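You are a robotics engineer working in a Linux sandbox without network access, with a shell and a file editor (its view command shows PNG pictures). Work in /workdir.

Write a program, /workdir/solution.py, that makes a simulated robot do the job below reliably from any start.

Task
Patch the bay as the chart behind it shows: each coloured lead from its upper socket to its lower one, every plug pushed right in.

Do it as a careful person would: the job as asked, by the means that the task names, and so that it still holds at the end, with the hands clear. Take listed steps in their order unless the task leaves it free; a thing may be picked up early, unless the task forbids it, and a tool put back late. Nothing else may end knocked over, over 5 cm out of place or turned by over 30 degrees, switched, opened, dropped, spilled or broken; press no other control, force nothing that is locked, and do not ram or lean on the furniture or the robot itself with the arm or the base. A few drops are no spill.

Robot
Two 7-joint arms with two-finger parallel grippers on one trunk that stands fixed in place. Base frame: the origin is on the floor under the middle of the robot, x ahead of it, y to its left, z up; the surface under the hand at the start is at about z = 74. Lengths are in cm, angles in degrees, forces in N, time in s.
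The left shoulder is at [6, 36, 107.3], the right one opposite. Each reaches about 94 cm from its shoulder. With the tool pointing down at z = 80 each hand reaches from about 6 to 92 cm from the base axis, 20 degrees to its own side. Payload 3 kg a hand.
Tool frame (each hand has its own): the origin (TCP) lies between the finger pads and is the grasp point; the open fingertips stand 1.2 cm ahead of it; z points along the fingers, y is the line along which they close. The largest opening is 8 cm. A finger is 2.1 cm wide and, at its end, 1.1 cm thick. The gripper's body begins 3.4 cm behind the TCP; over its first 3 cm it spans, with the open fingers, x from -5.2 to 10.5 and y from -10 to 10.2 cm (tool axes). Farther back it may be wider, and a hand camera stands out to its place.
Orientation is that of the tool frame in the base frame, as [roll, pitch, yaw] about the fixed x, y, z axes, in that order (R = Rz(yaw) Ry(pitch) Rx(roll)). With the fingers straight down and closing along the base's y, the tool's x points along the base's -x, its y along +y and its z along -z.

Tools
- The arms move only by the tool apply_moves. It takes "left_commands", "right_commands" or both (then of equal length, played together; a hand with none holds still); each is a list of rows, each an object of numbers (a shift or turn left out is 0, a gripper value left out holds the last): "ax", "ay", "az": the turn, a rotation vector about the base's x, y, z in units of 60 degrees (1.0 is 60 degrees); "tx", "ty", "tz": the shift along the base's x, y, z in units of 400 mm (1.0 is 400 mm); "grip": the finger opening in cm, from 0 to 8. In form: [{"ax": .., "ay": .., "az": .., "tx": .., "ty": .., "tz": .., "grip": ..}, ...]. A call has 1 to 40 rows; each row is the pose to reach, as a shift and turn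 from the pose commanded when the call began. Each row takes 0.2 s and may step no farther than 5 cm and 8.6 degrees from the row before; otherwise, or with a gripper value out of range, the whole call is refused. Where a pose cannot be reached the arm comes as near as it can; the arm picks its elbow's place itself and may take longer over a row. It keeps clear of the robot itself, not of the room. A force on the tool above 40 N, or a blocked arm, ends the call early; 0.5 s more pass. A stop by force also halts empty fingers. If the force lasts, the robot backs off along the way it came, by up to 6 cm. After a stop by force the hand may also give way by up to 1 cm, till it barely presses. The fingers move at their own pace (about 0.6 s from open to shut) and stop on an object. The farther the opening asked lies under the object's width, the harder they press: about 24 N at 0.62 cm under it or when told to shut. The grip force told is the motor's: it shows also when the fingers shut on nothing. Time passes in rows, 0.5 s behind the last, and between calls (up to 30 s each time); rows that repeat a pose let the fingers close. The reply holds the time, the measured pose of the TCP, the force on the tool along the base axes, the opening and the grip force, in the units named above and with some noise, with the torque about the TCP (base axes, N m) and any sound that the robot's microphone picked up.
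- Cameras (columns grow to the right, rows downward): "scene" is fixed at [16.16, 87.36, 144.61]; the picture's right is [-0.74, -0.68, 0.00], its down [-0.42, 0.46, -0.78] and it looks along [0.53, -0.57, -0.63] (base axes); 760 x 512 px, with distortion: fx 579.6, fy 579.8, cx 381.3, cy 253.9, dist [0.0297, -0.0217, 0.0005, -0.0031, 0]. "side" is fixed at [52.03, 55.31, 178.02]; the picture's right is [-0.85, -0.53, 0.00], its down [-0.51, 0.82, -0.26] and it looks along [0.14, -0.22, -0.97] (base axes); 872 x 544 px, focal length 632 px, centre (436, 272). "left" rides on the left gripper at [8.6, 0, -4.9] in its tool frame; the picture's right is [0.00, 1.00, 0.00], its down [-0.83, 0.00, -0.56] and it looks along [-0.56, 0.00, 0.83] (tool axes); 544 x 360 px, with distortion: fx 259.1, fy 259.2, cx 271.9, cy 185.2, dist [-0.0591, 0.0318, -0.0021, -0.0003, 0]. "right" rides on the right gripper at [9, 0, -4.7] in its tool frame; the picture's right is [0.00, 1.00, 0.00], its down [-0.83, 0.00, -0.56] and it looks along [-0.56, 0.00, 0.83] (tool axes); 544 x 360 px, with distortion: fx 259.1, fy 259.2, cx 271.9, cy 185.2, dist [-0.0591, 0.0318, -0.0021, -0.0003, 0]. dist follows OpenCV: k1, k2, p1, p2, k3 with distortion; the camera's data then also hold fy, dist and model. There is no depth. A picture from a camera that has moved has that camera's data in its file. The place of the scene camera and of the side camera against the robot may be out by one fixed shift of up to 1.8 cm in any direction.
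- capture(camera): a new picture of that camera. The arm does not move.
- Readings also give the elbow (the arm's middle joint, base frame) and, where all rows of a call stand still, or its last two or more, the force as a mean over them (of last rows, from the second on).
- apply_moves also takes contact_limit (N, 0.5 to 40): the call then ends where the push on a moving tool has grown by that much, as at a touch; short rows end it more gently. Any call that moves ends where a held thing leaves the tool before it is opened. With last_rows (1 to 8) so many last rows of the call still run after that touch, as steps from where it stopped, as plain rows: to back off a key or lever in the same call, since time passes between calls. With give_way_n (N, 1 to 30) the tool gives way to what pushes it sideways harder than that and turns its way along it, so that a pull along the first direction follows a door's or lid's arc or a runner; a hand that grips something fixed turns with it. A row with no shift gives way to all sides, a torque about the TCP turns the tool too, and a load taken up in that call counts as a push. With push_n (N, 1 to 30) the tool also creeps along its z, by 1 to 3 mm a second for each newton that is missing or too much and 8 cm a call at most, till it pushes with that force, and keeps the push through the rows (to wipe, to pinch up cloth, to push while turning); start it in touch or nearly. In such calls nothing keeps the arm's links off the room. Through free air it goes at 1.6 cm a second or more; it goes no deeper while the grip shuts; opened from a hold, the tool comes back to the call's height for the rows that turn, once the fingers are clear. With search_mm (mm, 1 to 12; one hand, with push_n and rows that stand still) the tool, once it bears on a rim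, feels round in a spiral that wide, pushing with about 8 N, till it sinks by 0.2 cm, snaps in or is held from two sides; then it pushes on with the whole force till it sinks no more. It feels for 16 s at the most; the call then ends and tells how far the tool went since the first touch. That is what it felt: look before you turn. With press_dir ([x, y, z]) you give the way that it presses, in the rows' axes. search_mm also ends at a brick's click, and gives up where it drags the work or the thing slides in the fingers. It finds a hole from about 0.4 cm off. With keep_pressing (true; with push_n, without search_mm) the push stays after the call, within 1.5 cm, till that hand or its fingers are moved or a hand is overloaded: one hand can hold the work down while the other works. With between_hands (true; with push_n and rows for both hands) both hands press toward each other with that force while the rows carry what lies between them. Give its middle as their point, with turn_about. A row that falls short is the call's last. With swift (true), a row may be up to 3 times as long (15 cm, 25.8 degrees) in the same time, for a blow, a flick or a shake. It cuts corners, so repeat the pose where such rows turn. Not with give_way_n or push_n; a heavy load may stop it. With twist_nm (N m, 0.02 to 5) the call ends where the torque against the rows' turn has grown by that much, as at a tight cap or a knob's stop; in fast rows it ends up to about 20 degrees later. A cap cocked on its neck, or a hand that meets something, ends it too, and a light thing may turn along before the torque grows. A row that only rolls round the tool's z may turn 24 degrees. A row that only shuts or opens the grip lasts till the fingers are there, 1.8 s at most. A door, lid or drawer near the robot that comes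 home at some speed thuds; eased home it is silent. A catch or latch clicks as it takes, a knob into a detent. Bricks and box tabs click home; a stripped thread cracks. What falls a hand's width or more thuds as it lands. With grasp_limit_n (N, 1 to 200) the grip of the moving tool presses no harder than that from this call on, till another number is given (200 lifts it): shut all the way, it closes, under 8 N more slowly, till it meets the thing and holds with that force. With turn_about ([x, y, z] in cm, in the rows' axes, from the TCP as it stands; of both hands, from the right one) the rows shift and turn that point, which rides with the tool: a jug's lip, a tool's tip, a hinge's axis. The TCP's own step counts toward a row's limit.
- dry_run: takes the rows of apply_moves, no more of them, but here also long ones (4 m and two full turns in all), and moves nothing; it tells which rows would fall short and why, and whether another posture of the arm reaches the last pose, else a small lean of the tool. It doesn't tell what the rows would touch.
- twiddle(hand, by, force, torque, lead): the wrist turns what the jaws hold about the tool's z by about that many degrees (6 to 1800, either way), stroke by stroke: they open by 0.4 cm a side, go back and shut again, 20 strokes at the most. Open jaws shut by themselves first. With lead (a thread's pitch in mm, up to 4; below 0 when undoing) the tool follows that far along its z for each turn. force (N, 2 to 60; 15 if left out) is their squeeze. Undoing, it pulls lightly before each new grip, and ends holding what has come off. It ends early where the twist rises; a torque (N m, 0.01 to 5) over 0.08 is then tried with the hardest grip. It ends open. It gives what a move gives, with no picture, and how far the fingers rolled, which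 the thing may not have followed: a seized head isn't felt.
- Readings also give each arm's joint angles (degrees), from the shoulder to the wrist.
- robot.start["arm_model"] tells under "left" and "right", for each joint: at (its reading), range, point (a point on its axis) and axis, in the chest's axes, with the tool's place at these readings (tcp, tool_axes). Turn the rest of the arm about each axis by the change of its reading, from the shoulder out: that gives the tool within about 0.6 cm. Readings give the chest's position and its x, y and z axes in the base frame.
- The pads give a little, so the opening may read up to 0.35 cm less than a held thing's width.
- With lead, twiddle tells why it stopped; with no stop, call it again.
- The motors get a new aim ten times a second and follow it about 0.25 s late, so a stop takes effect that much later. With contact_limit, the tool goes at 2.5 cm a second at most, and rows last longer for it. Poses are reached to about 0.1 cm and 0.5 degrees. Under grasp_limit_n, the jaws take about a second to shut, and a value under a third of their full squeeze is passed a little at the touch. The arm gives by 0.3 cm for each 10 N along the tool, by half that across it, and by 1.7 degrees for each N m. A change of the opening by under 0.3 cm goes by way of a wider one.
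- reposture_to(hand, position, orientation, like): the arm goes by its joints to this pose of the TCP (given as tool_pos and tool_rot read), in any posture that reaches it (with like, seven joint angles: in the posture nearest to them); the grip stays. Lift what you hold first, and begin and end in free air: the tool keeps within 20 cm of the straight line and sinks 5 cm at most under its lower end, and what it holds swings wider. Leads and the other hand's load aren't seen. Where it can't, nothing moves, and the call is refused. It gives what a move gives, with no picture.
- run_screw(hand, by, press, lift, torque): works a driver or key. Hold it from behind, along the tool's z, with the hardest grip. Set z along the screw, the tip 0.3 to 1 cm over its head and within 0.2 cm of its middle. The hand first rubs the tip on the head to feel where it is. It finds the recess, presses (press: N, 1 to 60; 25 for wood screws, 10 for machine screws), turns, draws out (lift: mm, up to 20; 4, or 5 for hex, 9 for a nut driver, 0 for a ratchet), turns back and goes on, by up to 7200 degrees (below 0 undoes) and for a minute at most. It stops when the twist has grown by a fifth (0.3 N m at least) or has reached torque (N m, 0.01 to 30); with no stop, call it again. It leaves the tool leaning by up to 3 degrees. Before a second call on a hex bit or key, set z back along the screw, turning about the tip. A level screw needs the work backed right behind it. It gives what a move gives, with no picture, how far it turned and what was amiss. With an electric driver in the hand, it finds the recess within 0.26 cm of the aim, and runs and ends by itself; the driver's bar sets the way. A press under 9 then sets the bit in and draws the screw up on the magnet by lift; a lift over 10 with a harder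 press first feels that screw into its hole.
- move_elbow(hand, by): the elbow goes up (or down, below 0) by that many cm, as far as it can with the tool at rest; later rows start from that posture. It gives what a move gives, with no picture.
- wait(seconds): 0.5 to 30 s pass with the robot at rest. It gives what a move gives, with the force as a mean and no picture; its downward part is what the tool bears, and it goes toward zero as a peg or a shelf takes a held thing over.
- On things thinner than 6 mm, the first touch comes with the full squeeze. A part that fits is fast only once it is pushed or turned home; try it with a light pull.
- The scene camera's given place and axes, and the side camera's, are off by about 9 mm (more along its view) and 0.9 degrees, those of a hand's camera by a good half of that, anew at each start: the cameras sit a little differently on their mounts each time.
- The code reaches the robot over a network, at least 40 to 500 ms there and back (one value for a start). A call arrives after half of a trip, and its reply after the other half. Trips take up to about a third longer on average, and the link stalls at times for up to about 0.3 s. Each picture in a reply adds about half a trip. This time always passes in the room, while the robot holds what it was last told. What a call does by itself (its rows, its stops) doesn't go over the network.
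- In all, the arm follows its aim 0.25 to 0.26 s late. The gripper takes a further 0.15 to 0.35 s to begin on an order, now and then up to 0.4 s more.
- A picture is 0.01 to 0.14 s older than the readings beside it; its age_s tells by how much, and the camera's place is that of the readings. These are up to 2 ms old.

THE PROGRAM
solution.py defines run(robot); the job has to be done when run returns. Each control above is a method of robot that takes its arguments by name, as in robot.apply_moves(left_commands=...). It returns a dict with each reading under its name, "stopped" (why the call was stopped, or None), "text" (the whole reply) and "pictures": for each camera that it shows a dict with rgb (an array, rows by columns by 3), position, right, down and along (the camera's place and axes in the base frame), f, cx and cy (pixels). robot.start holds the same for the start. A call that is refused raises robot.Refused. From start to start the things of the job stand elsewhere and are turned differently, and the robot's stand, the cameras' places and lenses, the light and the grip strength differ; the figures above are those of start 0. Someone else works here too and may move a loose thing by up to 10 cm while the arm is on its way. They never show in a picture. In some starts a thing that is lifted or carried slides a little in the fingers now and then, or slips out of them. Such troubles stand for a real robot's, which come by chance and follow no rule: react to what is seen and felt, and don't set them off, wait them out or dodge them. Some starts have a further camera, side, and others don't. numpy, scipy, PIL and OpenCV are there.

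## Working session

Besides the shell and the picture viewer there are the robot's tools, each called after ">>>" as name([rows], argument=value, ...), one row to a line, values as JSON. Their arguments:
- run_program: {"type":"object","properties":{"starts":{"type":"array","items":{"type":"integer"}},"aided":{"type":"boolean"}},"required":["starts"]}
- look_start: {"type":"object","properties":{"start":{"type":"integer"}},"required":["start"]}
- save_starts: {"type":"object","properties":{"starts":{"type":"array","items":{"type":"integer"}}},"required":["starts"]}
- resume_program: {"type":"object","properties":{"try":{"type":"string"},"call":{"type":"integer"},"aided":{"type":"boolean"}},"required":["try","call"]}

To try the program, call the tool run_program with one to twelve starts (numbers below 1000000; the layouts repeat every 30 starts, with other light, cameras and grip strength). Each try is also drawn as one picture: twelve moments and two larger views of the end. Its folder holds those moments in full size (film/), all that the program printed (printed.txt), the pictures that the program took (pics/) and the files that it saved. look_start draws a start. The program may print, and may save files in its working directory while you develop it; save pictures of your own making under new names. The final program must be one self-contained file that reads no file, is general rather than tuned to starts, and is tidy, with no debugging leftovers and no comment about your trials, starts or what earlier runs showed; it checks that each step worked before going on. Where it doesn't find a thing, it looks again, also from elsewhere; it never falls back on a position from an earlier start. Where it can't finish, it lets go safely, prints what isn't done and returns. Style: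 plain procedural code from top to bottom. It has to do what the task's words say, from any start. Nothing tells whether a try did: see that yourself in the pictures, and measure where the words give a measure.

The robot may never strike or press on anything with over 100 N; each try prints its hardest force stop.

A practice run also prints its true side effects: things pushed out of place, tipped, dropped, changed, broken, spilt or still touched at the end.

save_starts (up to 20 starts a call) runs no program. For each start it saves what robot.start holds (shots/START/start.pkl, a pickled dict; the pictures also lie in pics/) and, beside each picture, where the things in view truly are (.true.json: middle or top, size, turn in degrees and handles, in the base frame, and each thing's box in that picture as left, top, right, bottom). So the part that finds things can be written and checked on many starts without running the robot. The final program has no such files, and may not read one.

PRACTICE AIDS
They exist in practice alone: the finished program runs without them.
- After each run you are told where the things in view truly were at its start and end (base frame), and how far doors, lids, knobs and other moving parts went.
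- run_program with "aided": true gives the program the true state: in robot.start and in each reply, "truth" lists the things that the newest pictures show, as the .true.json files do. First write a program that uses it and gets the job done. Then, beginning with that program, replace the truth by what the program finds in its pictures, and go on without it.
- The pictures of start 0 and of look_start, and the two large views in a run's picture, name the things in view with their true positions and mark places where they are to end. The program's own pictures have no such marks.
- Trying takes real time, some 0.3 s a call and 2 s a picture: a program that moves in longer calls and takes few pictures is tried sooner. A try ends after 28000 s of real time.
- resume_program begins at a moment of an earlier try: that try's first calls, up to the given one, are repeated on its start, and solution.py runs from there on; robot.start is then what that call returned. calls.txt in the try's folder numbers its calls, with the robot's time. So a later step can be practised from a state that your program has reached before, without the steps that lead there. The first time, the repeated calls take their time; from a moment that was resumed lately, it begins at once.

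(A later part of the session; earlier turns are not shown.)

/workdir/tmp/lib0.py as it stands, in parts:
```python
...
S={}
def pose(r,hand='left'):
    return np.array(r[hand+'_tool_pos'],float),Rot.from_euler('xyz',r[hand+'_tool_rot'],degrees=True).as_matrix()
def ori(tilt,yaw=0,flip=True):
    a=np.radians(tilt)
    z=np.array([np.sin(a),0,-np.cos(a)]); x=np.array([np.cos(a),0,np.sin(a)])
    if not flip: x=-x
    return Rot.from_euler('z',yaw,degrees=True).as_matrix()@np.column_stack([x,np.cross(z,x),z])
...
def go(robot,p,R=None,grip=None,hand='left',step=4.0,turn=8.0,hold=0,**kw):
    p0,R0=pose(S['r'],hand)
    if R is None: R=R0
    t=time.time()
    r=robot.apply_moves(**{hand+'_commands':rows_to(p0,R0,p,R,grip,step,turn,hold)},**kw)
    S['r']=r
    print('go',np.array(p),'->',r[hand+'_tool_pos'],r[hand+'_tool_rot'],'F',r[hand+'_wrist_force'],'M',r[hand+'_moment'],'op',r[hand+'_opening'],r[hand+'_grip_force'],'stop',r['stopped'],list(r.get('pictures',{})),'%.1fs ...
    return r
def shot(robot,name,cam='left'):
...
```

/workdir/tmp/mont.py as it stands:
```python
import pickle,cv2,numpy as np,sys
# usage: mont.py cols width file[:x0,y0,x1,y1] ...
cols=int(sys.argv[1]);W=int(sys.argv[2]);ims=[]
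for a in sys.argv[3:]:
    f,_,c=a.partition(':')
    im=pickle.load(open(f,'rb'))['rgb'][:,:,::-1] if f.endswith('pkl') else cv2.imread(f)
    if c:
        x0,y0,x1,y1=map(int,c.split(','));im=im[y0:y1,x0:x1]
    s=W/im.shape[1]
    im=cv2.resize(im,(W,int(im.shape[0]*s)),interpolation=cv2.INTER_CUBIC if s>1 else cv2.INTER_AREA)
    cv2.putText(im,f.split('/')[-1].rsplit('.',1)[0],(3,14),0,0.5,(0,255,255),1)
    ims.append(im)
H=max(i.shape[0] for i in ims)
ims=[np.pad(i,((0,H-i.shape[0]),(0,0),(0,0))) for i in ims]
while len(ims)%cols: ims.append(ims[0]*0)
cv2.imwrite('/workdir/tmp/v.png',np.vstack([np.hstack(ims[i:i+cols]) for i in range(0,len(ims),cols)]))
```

View /workdir/tmp/v.png

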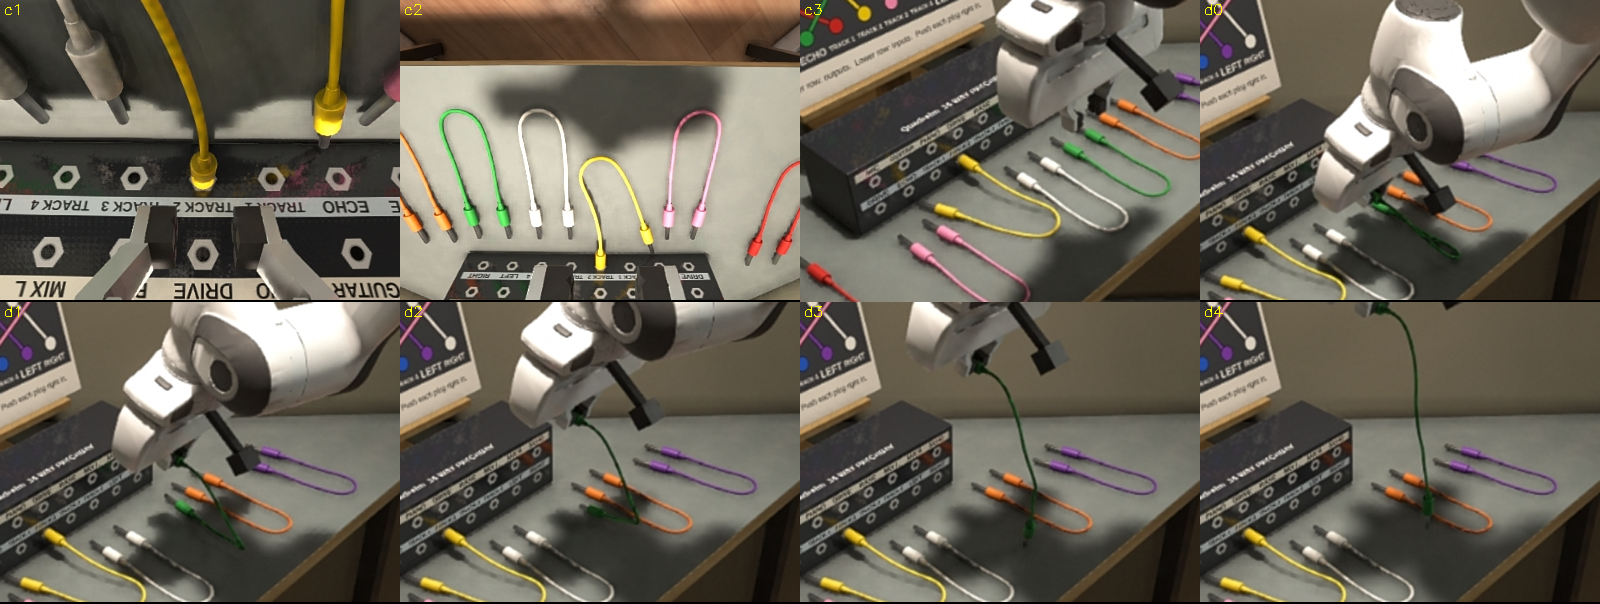

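```bash
cd /workdir; cat tmp/lib0.py > solution.py; cat >> solution.py <<'E'
def tr(c):
    for t in S['r']['truth']:
        if c in t['name']: print('   ',{k:v for k,v in t.items() if k not in('size','box','name','foot_top_z')})
def probe(robot,a,b,R,name):
    go(robot,a,R,step=4)
    r=go(robot,b,R,step=0.5,contact_limit=3)
    p,R2=pose(r); d=np.array(b,float)-a; d/=np.linalg.norm(d)
    if r['stopped']: r=go(robot,p+0.2*d,R,hold=3)
    print('PROBE',name,pose(r)[0],'F',r.get('left_mean force'),'M',r['left_moment'])
    go(robot,a,R,step=4)
def run(robot):
    S['r']=robot.start
    p,R=pose(S['r'],'right')
    r=go(robot,[35,-40,110],R,hand='right')
    R=ori(10,0,False)
    go(robot,[72,37.5,85],R,grip=2.6)
    go(robot,[75.4,37.5,77.5],R); 
    go(robot,[75.4,37.5,75.5],R,step=0.6,hold=1)
    go(robot,[75.4,37.5,75.5],R,grip=0)
    go(robot,[76.5,37.45,81.8],R,step=2); shot(robot,'b1'); tr('yellow')
    r=go(robot,[81.3,37.45,81.8],R,step=0.3,contact_limit=20); tr('yellow')
    r=go(robot,pose(r)[0],R,hold=3,grip=2.6);tr('yellow')
    go(robot,[79,37.45,85],R);  shot(robot,'b2')
    for t in (27,35):
      for dy in (-4.2,-8.4):
        for d in (4.1,5.0):
            probe(robot,[83.05-d,37.45+dy,80],[83.05-d,37.45+dy,77.2],ori(t,0,False),'t%d dy%.1f d%.1f'%(t,dy,d))
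    go(robot,[78.95,33.25,80],ori(30,0,False));go(robot,[78.95,33.25,78],ori(30,0,False),contact_limit=3); shot(robot,'b3','scene'); shot(robot,'b4')
    go(robot,[76,33,86],ori(20,0,False))
    go(robot,[76,56,86],ori(20,0,False))
    for t in (33,38): probe(robot,[74,55.5,78.5],[74,55.5,74],ori(t,0,False),'table u%d'%t)
    tr('yellow')
E
```

```text
(no output)
```

>>> run_program(starts=[0], aided=true)

```text
start 0: the program ran to its end; ended at 71 s after 52 calls; force stops 2, the hardest at 40 N; side effects: none; picture: runs/008_start0/film.png
truly, at the start (base frame, cm): red patch lead middle [72.9, 61.9, 74.3]; red plug middle [82.2, 64.5, 74.7], turned -87.0 degrees; red plug middle [82.4, 60.2, 74.7], turned -87.0 degrees; orange patch lead middle [68.1, 13.4, 74.3]; orange plug middle [77.3, 16.2, 74.7], turned -86.0 degrees; orange plug middle [77.6, 11.9, 74.7], turned -86.0 degrees; yellow patch lead middle [67.0, 39.7, 74.3]; yellow plug middle [76.5, 41.8, 74.7], turned -90.0 degrees; yellow plug middle [76.5, 37.5, 74.7], turned -90.0 degrees; green patch lead middle [67.0, 22.4, 74.3]; green plug middle [76.5, 24.6, 74.7], turned -90.0 degrees; green plug middle [76.5, 20.3, 74.7], turned -90.0 degrees; blue patch lead middle [63.3, 71.4, 74.3]; blue plug middle [72.9, 71.2, 74.7], turned -104.0 degrees; blue plug middle [71.9, 67.1, 74.7], turned -104.0 degrees; purple patch lead middle [66.2, 0.5, 74.3]
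truly, at the end (base frame, cm): red patch lead middle [72.9, 61.9, 74.3]; red plug middle [82.2, 64.5, 74.7], turned -87.0 degrees; red plug middle [82.4, 60.2, 74.7], turned -87.0 degrees; orange patch lead middle [68.1, 13.4, 74.3]; orange plug middle [77.3, 16.2, 74.7], turned -86.0 degrees; orange plug middle [77.6, 11.9, 74.7], turned -86.0 degrees; yellow patch lead middle [72.7, 38.6, 76.1]; yellow plug middle [80.0, 45.4, 74.7], turned -65.0 degrees; yellow plug middle [82.1, 37.5, 81.0], turned -90.0 degrees; green patch lead middle [67.0, 22.4, 74.3]; green plug middle [76.5, 24.6, 74.7], turned -90.0 degrees; green plug middle [76.5, 20.3, 74.7], turned -90.0 degrees; blue patch lead middle [63.3, 71.4, 74.3]; blue plug middle [72.9, 71.2, 74.7], turned -104.0 degrees; blue plug middle [71.9, 67.1, 74.7], turned -104.0 degrees; purple patch lead middle [66.2, 0.5, 74.3]
78.19, 29.07, 79.98] [-179.9, 34.6, -179.7] F [0.7, 0.0, -1.0] M [-0.02, -0.05, -0.01] op 2.95 0.1 stop None [] 2.7s
go [78.95 33.25 80.  ] -> [78.92, 33.17, 80.0] [179.9, 30.5, 179.7] F [0.2, 0.0, -0.2] M [0.0, -0.01, 0.03] op 2.95 0.1 stop None [] 2.1s
go [78.95 33.25 78.  ] -> [78.88, 33.35, 78.09] [179.9, 29.9, 179.8] F [0.2, -0.3, 0.8] M [0.01, 0.0, 0.02] op 2.95 0.3 stop None [] 5.5s
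go [76 33 86] -> [76.0, 32.96, 85.8] [-179.9, 19.8, -180.0] F [0.4, 0.1, -0.6] M [-0.01, -0.01, 0.03] op 2.95 0.1 stop None [] 4.3s
go [76 56 86] -> [76.08, 55.86, 85.93] [-179.8, 19.8, 179.9] F [0.0, -0.6, 0.3] M [0.05, 0.05, 0.0] op 2.95 0.0 stop None [] 3.1s
go [74.  55.5 78.5] -> [74.1, 55.6, 78.37] [179.7, 33.1, -179.9] F [-0.4, 0.8, 0.1] M [0.01, -0.03, -0.01] op 2.95 0.1 stop None [] 1.7s
go [74.  55.5 74. ] -> [73.85, 55.5, 75.57] [179.8, 33.1, -179.9] F [0.9, -0.3, 0.0] M [-0.01, 0.05, 0.03] op 2.95 0.1 stop stopped in row 8 (left hand): the force on the tool passed its limit at 40 N (the readings are from after the stop); the commanded pose is now the measured one [] 3.1s
go [73.85 55.5  75.37] -> [73.84, 55.49, 75.57] [179.9, 33.2, -179.9] F [-1.4, 0.1, 3.5] M [-0.07, -0.01, -0.04] op 2.97 0.1 stop None [] 2.4s
PROBE table u33 [73.84 55.49 75.57] F [-1.04, -0.33, 3.43] M [-0.07, -0.01, -0.04]
go [74.  55.5 78.5] -> [73.96, 55.53, 78.39] [-179.7, 32.8, 179.9] F [-0.1, 0.1, 0.8] M [0.0, 0.01, 0.02] op 2.99 0.0 stop None [] 1.4s
go [74.  55.5 78.5] -> [74.03, 55.49, 78.46] [179.9, 38.0, -180.0] F [0.0, 0.2, 0.2] M [-0.01, 0.01, -0.04] op 2.99 0.1 stop None [] 1.5s
go [74.  55.5 74. ] -> [73.88, 55.47, 76.0] [180.0, 37.8, 180.0] F [-0.7, -0.2, 0.3] M [0.01, 0.05, 0.02] op 2.99 0.1 stop stopped in row 7 (left hand): the force on the tool changed by as much as was asked; the commanded pose now lies on the row's line, as far along as the tool got [] 2.9s
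go [73.88 55.47 75.8 ] -> [73.96, 55.44, 75.92] [-180.0, 37.5, -180.0] F [0.1, -0.4, 3.1] M [-0.01, 0.3, -0.01] op 2.99 0.1 stop None [] 3.5s
PROBE table u38 [73.96 55.44 75.92] F [0.13, -0.58, 3.2] M [-0.01, 0.3, -0.01]
go [74.  55.5 78.5] -> [73.94, 55.56, 78.23] [179.7, 38.6, 179.9] F [0.4, -0.4, -1.0] M [-0.01, -0.04, 0.0] op 2.99 0.1 stop None [] 1.2s
    {'centre': [72.7, 38.6, 76.1], 'corners': [[68.4, 38.6, 74.2], [69.0, 35.4, 75.3], [79.0, 37.5, 80.9], [77.2, 44.1, 74.7]], 'top_z': 80.9}
    {'centre': [80.0, 45.4, 74.7], 'yaw': -65.0, 'tilt': 90}
    {'centre': [82.1, 37.5, 81.0], 'yaw': -90.0, 'tilt': 91}
```

```bash
cd /workdir; R=runs/008_start0; sed -n 6,18p $R/printed.txt | cut -c1-190; grep PROBE $R/printed.txt;  python3 tmp/mont.py 2 600 $R/b1.pkl $R/b2.pkl $R/b3.pkl:180,100,480,300 $R/b4.pkl
```

```text
go [76.5  37.45 81.8 ] -> [76.57, 37.49, 81.9] [179.9, 10.0, -179.9] F [0.2, 0.9, -1.1] M [0.0, 0.0, 0.0] op 1.27 23.7 stop None [] 3.1s
    {'centre': [67.9, 38.7, 77.3], 'corners': [[63.1, 39.0, 75.9], [63.4, 36.5, 77.7], [74.6, 37.5, 81.2], [73.4, 42.0, 74.7]], 'top_z': 81.2}
    {'centre': [76.5, 42.3, 74.7], 'yaw': -84.0, 'tilt': 90}
    {'centre': [77.7, 37.5, 81.2], 'yaw': -90.0, 'tilt': 90}
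go [81.3  37.45 81.8 ] -> [80.94, 37.42, 81.72] [-179.9, 9.9, -179.8] F [-9.6, 2.0, 1.0] M [-0.02, -0.01, 0.11] op 1.27 23.6 stop None [] 7.7s
    {'centre': [71.0, 36.8, 78.6], 'corners': [[66.3, 35.9, 78.1], [67.2, 33.5, 79.7], [79.0, 37.4, 81.0], [73.8, 41.4, 75.2]], 'top_z': 81.0}
    {'centre': [76.7, 42.4, 74.7], 'yaw': -65.0, 'tilt': 82}
    {'centre': [82.1, 37.4, 81.0], 'yaw': -90.0, 'tilt': 90}
go [80.94 37.42 81.72] -> [81.2, 37.39, 81.67] [-179.9, 9.9, 179.7] F [-0.5, 0.2, 0.7] M [0.01, -0.01, -0.01] op 2.56 0.0 stop None [] 3.5s
    {'centre': [71.0, 36.8, 78.6], 'corners': [[66.3, 35.9, 78.1], [67.2, 33.5, 79.7], [79.0, 37.4, 81.0], [73.8, 41.4, 75.2]], 'top_z': 81.0}
    {'centre': [76.7, 42.4, 74.7], 'yaw': -65.0, 'tilt': 82}
    {'centre': [82.1, 37.4, 81.0], 'yaw': -90.0, 'tilt': 90}
go [79.   37.45 85.  ] -> [78.94, 37.37, 85.12] [-179.9, 10.3, -179.9] F [0.1, -0.1, -0.5] M [0.03, 0.0, 0.03] op 2.56 0.1 stop None [] 2.0s
PROBE t27 dy-4.2 d4.1 [78.96 34.35 81.62] F [-2.16, -4.39, 2.48] M [0.04, 0.01, -0.01]
PROBE t27 dy-4.2 d5.0 [78.02 33.23 77.2 ] F None M [0.06, 0.03, 0.0]
PROBE t27 dy-8.4 d4.1 [78.89 29.07 77.32] F [-2.24, -0.64, 3.17] M [0.32, -0.03, 0.16]
PROBE t27 dy-8.4 d5.0 [78.   28.92 77.27] F None M [0.05, 0.04, 0.03]
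PROBE t35 dy-4.2 d4.1 [79.04 33.29 77.14] F [-1.0, 0.74, 2.68] M [0.07, -0.03, 0.03]
PROBE t35 dy-4.2 d5.0 [78.01 33.27 77.33] F None M [0.02, -0.06, -0.03]
PROBE t35 dy-8.4 d4.1 [78.91 29.02 77.19] F None M [0.09, 0.04, 0.02]
PROBE t35 dy-8.4 d5.0 [78.12 28.93 77.16] F None M [0.03, -0.02, 0.01]
PROBE table u33 [73.84 55.49 75.57] F [-1.04, -0.33, 3.43] M [-0.07, -0.01, -0.04]
PROBE table u38 [73.96 55.44 75.92] F [0.13, -0.58, 3.2] M [-0.01, 0.3, -0.01]
```

View /workdir/tmp/v.png

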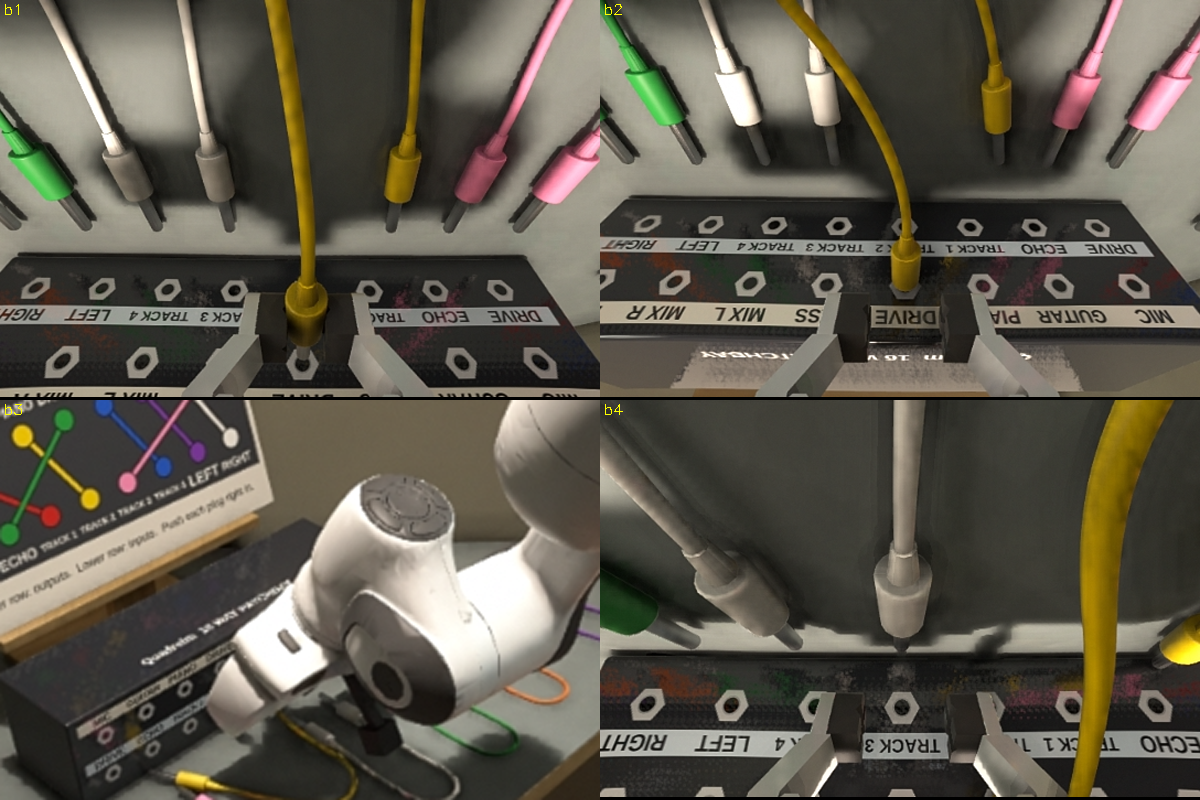

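```bash
cd /workdir; cat tmp/lib0.py > solution.py; cat >> solution.py <<'E'
def probe(robot,a,b,R,name):
    go(robot,a,R,step=3)
    r=go(robot,b,R,step=0.25,contact_limit=3)
    p,R2=pose(r); d=np.array(b,float)-a; d/=np.linalg.norm(d)
    if r['stopped']: r=go(robot,p+0.2*d,R,hold=3)
    print('PROBE',name,pose(r)[0],'F',r.get('left_mean force'),'M',r['left_moment'])
    go(robot,a,R,step=3)
def run(robot):
    S['r']=robot.start
    p,R=pose(S['r'],'right')
    r=go(robot,[35,-40,110],R,hand='right')
    R=ori(0,0,False)
    go(robot,[72,50,85],R,grip=0)
    for side,edge in ((1,53.1),(-1,17.6)):
        go(robot,[75,edge,82],R)
        for k in (0,3.5,7,9):
            for z in (77.5,80.2):
                probe(robot,[76.5 if z<78 else 78.5,edge+side*k,z],[81.3 if k<8 else 82,edge+side*k,z],R,'side%d k%.1f z%.1f'%(side,k,z))
            go(robot,[76,edge+side*k,80.2],R)
    go(robot,[66,0,82],R)
    probe(robot,[69,-4,80],[74,-9,80],R,'rightwall yaw0')
    probe(robot,[72,-4,80],[78,-10,80],ori(0,-45,False),'rightwall yaw-45')
    go(robot,[66,5,85],R);go(robot,[70,55,88],R)
    probe(robot,[79,61,88],[85,67,88],R,'leftwall yaw0')
    go(robot,[70,60,88],R)
    probe(robot,[66,72,80],[72,78,80],R,'panel yaw0')
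    probe(robot,[66,76,80],[72,82,80],ori(0,45,False),'panel yaw45')
E
```

```text
(no output)
```

>>> run_program(starts=[0], aided=true)

```text
start 0: the program ran to its end; ended at 156 s after 98 calls; force stops 0; side effects: none; picture: runs/009_start0/film.png
truly, at the start (base frame, cm): red patch lead middle [72.9, 61.9, 74.3]; red plug middle [82.2, 64.5, 74.7], turned -87.0 degrees; red plug middle [82.4, 60.2, 74.7], turned -87.0 degrees; orange patch lead middle [68.1, 13.4, 74.3]; orange plug middle [77.3, 16.2, 74.7], turned -86.0 degrees; orange plug middle [77.6, 11.9, 74.7], turned -86.0 degrees; yellow patch lead middle [67.0, 39.7, 74.3]; yellow plug middle [76.5, 41.8, 74.7], turned -90.0 degrees; yellow plug middle [76.5, 37.5, 74.7], turned -90.0 degrees; green patch lead middle [67.0, 22.4, 74.3]; green plug middle [76.5, 24.6, 74.7], turned -90.0 degrees; green plug middle [76.5, 20.3, 74.7], turned -90.0 degrees; blue patch lead middle [63.3, 71.4, 74.3]; blue plug middle [72.9, 71.2, 74.7], turned -104.0 degrees; blue plug middle [71.9, 67.1, 74.7], turned -104.0 degrees; purple patch lead middle [66.2, 0.5, 74.3]
truly, at the end (base frame, cm): red patch lead middle [72.9, 61.9, 74.3]; red plug middle [82.2, 64.5, 74.7], turned -87.0 degrees; red plug middle [82.4, 60.2, 74.7], turned -87.0 degrees; orange patch lead middle [68.1, 13.4, 74.3]; orange plug middle [77.3, 16.2, 74.7], turned -86.0 degrees; orange plug middle [77.6, 11.9, 74.7], turned -86.0 degrees; yellow patch lead middle [67.0, 39.7, 74.3]; yellow plug middle [76.5, 41.8, 74.7], turned -90.0 degrees; yellow plug middle [76.5, 37.5, 74.7], turned -90.0 degrees; green patch lead middle [67.0, 22.4, 74.3]; green plug middle [76.5, 24.6, 74.7], turned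 -90.0 degrees; green plug middle [76.5, 20.3, 74.7], turned -90.0 degrees; blue patch lead middle [63.3, 71.4, 74.3]; blue plug middle [72.9, 71.2, 74.7], turned -104.0 degrees; blue plug middle [71.9, 67.1, 74.7], turned -104.0 degrees; purple patch lead middle [66.2, 0.5, 74.3]
7, 0.0, 134.7] F [-0.2, -0.4, 0.0] M [-0.01, 0.01, -0.02] op 0.0 16.0 stop None [] 3.2s
go [66  5 85] -> [65.94, 4.98, 84.96] [-179.9, 0.0, -179.7] F [0.1, -0.2, -0.1] M [0.04, 0.03, 0.0] op 0.0 15.4 stop None [] 3.2s
go [70 55 88] -> [69.91, 55.13, 88.04] [-179.9, -0.1, 180.0] F [0.6, 0.1, 0.4] M [0.05, 0.01, 0.02] op 0.0 15.6 stop None [] 3.5s
go [79 61 88] -> [79.18, 60.71, 88.18] [179.7, -0.1, -179.9] F [-0.8, 0.0, 0.1] M [-0.03, -0.04, 0.03] op 0.0 15.4 stop None [] 2.3s
go [85 67 88] -> [81.74, 63.94, 87.89] [179.6, 0.1, 179.6] F [0.0, -0.6, 0.4] M [0.04, -0.01, 0.01] op 0.0 15.1 stop None [] 9.1s
PROBE leftwall yaw0 [81.74 63.94 87.89] F None M [0.04, -0.01, 0.01]
go [79 61 88] -> [79.06, 60.93, 88.07] [-179.7, 0.2, -179.6] F [-0.3, 0.7, 0.0] M [0.03, 0.01, 0.01] op 0.0 15.4 stop None [] 1.6s
go [70 60 88] -> [70.01, 59.93, 88.05] [-180.0, 0.0, 179.9] F [-0.1, -0.3, -1.2] M [-0.02, 0.04, 0.02] op 0.0 15.7 stop None [] 1.2s
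go [66 72 80] -> [66.05, 72.11, 80.02] [-179.9, 0.0, 179.9] F [-0.5, -0.7, -0.8] M [0.04, -0.03, -0.01] op 0.0 15.7 stop None [] 3.0s
go [72 78 80] -> [68.05, 74.16, 79.89] [179.8, 0.0, -179.9] F [-1.5, 0.3, 0.7] M [0.1, -0.06, 0.13] op 0.0 15.5 stop stopped in row 14 (left hand): the force on the tool changed by as much as was asked; the commanded pose now lies on the row's line, as far along as the tool got [] 5.1s
go [68.19 74.3  79.89] -> [68.09, 74.16, 79.86] [179.7, 0.1, -179.7] F [-4.5, -6.2, 0.5] M [0.28, -0.19, 0.21] op 0.0 15.2 stop None [] 2.2s
PROBE panel yaw0 [68.09 74.16 79.86] F [-4.07, -5.87, 1.04] M [0.28, -0.19, 0.21]
go [66 72 80] -> [66.07, 72.16, 79.99] [-179.9, -0.2, 179.6] F [0.1, 0.3, 0.1] M [0.01, -0.01, 0.01] op 0.0 15.5 stop None [] 1.7s
go [66 76 80] -> [66.01, 76.13, 80.13] [-179.7, 0.0, -134.7] F [0.0, -0.2, -0.4] M [-0.02, 0.01, -0.01] op 0.0 15.4 stop None [] 2.7s
go [72 82 80] -> [68.73, 78.72, 80.06] [-179.7, 0.2, -135.0] F [-3.0, -0.6, 3.1] M [0.12, -0.45, -0.14] op 0.0 15.9 stop stopped in row 17 (left hand): the force on the tool changed by as much as was asked; the commanded pose now lies on the row's line, as far along as the tool got [] 4.8s
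go [68.87 78.86 80.06] -> [68.75, 78.83, 79.99] [-179.9, 0.7, -135.4] F [-5.4, -4.0, 1.1] M [0.24, -0.63, -0.16] op 0.0 15.4 stop None [] 1.8s
PROBE panel yaw45 [68.75 78.83 79.99] F [-6.05, -3.95, 1.73] M [0.24, -0.63, -0.16]
go [66 76 80] -> [66.1, 76.04, 80.08] [179.9, -0.8, -134.7] F [-0.4, -0.2, 0.6] M [0.0, 0.02, 0.0] op 0.0 15.1 stop None [] 1.5s
```

```bash
cd /workdir; grep PROBE runs/009_start0/printed.txt; grep -n "go \[85 67\|go \[ *74 *-9\|go \[ *78 *-10" runs/009_start0/printed.txt | cut -c1-150
```

```text
PROBE side1 k0.0 z77.5 [77.75 53.05 77.6 ] F [-6.5, 0.59, 2.33] M [-0.18, -0.49, -0.31]
PROBE side1 k0.0 z80.2 [79.56 53.11 80.34] F [-3.84, -0.19, 1.6] M [-0.05, -0.18, -0.19]
PROBE side1 k3.5 z77.5 [77.83 56.51 77.41] F [-5.66, 1.12, -0.57] M [-0.01, -0.31, -0.24]
PROBE side1 k3.5 z80.2 [79.37 56.59 80.12] F [-7.22, 0.97, 2.64] M [-0.15, -0.37, -0.35]
PROBE side1 k7.0 z77.5 [77.98 60.03 77.52] F [-3.93, -0.15, 0.28] M [-0.01, -0.29, -0.31]
PROBE side1 k7.0 z80.2 [79.76 60.06 80.3 ] F [-7.05, -0.28, 3.48] M [-0.19, -0.34, -0.5]
PROBE side1 k9.0 z77.5 [79.02 62.26 77.51] F [-2.61, 0.69, 0.36] M [-0.05, -0.17, -0.15]
PROBE side1 k9.0 z80.2 [80.19 62.14 80.17] F [-5.56, -0.46, 2.5] M [-0.21, -0.23, -0.45]
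PROBE side-1 k0.0 z77.5 [77.88 17.65 77.62] F [-6.34, 1.56, 1.35] M [-0.1, -0.39, 0.06]
PROBE side-1 k0.0 z80.2 [80.08 17.59 80.08] F [-5.94, 0.92, 1.22] M [0.0, -0.24, 0.01]
PROBE side-1 k3.5 z77.5 [78.34 13.96 77.58] F [-6.15, 0.73, 1.26] M [0.07, -0.44, 0.34]
PROBE side-1 k3.5 z80.2 [80.07 14.11 80.17] F [-6.4, 0.91, 1.21] M [0.01, -0.24, 0.22]
PROBE side-1 k7.0 z77.5 [78.42 10.67 77.31] F [-5.03, 0.49, 0.76] M [0.07, -0.43, 0.39]
PROBE side-1 k7.0 z80.2 [80.12 10.57 80.22] F [-5.46, 0.34, 0.89] M [0.06, -0.21, 0.34]
PROBE side-1 k9.0 z77.5 [79.69  8.54 77.61] F [-2.53, -1.01, 0.31] M [0.1, -0.11, 0.13]
PROBE side-1 k9.0 z80.2 [80.16  8.5  80.06] F [-6.51, -0.3, 0.91] M [0.09, -0.23, 0.56]
PROBE rightwall yaw0 [72.   -6.83 79.97] F [-8.0, 8.85, 1.58] M [-0.79, -0.67, -0.42]
PROBE rightwall yaw-45 [74.28 -6.44 79.97] F None M [0.02, 0.0, -0.01]
PROBE leftwall yaw0 [81.74 63.94 87.89] F None M [0.04, -0.01, 0.01]
PROBE panel yaw0 [68.09 74.16 79.86] F [-4.07, -5.87, 1.04] M [0.28, -0.19, 0.21]
PROBE panel yaw45 [68.75 78.83 79.99] F [-6.05, -3.95, 1.73] M [0.24, -0.63, -0.16]
95:go [74 -9 80] -> [71.8, -6.79, 80.21] [-179.6, 0.0, 179.7] F [-0.7, 0.1, 0.2] M [-0.01, 0.0, -0.01] op 0.0 15.0 stop stopped in row 19 (left hand):
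100:go [ 78 -10  80] -> [74.28, -6.44, 79.97] [179.9, -0.1, 135.2] F [0.5, 0.0, 0.4] M [0.02, 0.0, -0.01] op 0.0 15.7 stop None [] 5.7s
106:go [85 67 88] -> [81.74, 63.94, 87.89] [179.6, 0.1, 179.6] F [0.0, -0.6, 0.4] M [0.04, -0.01, 0.01] op 0.0 15.1 stop None [] 9.1s
```

```bash
cd /workdir; cat tmp/lib0.py > solution.py; cat >> solution.py <<'E'
def look(robot,cam,tilt,yaw):
    R=ori(tilt,yaw,False)
    go(robot,np.array(cam)-R@[8.6,0,-4.9],R,hold=1,grip=8)
    robot.capture(camera='left')
def run(robot):
    S['r']=robot.start
    p,R=pose(S['r'],'right')
    r=go(robot,[35,-40,110],R,hand='right')
    p,R=pose(S['r'])
    go(robot,[52,40,104],R)
    look(robot,[54,36,100],15,0)
    look(robot,[66,36,97],48,0)
    look(robot,[63,36,88],32,0)
    look(robot,[66,50,92],10,-38)
    look(robot,[66,21,92],10,38)
    look(robot,[69,36,96],-10,0)
    for k,y in enumerate([66,54,42,30,18,6]):
        look(robot,[58 if k%2 else 66,y,98],-10 if k%2 else -22,0)
E
```

```text
(no output)
```

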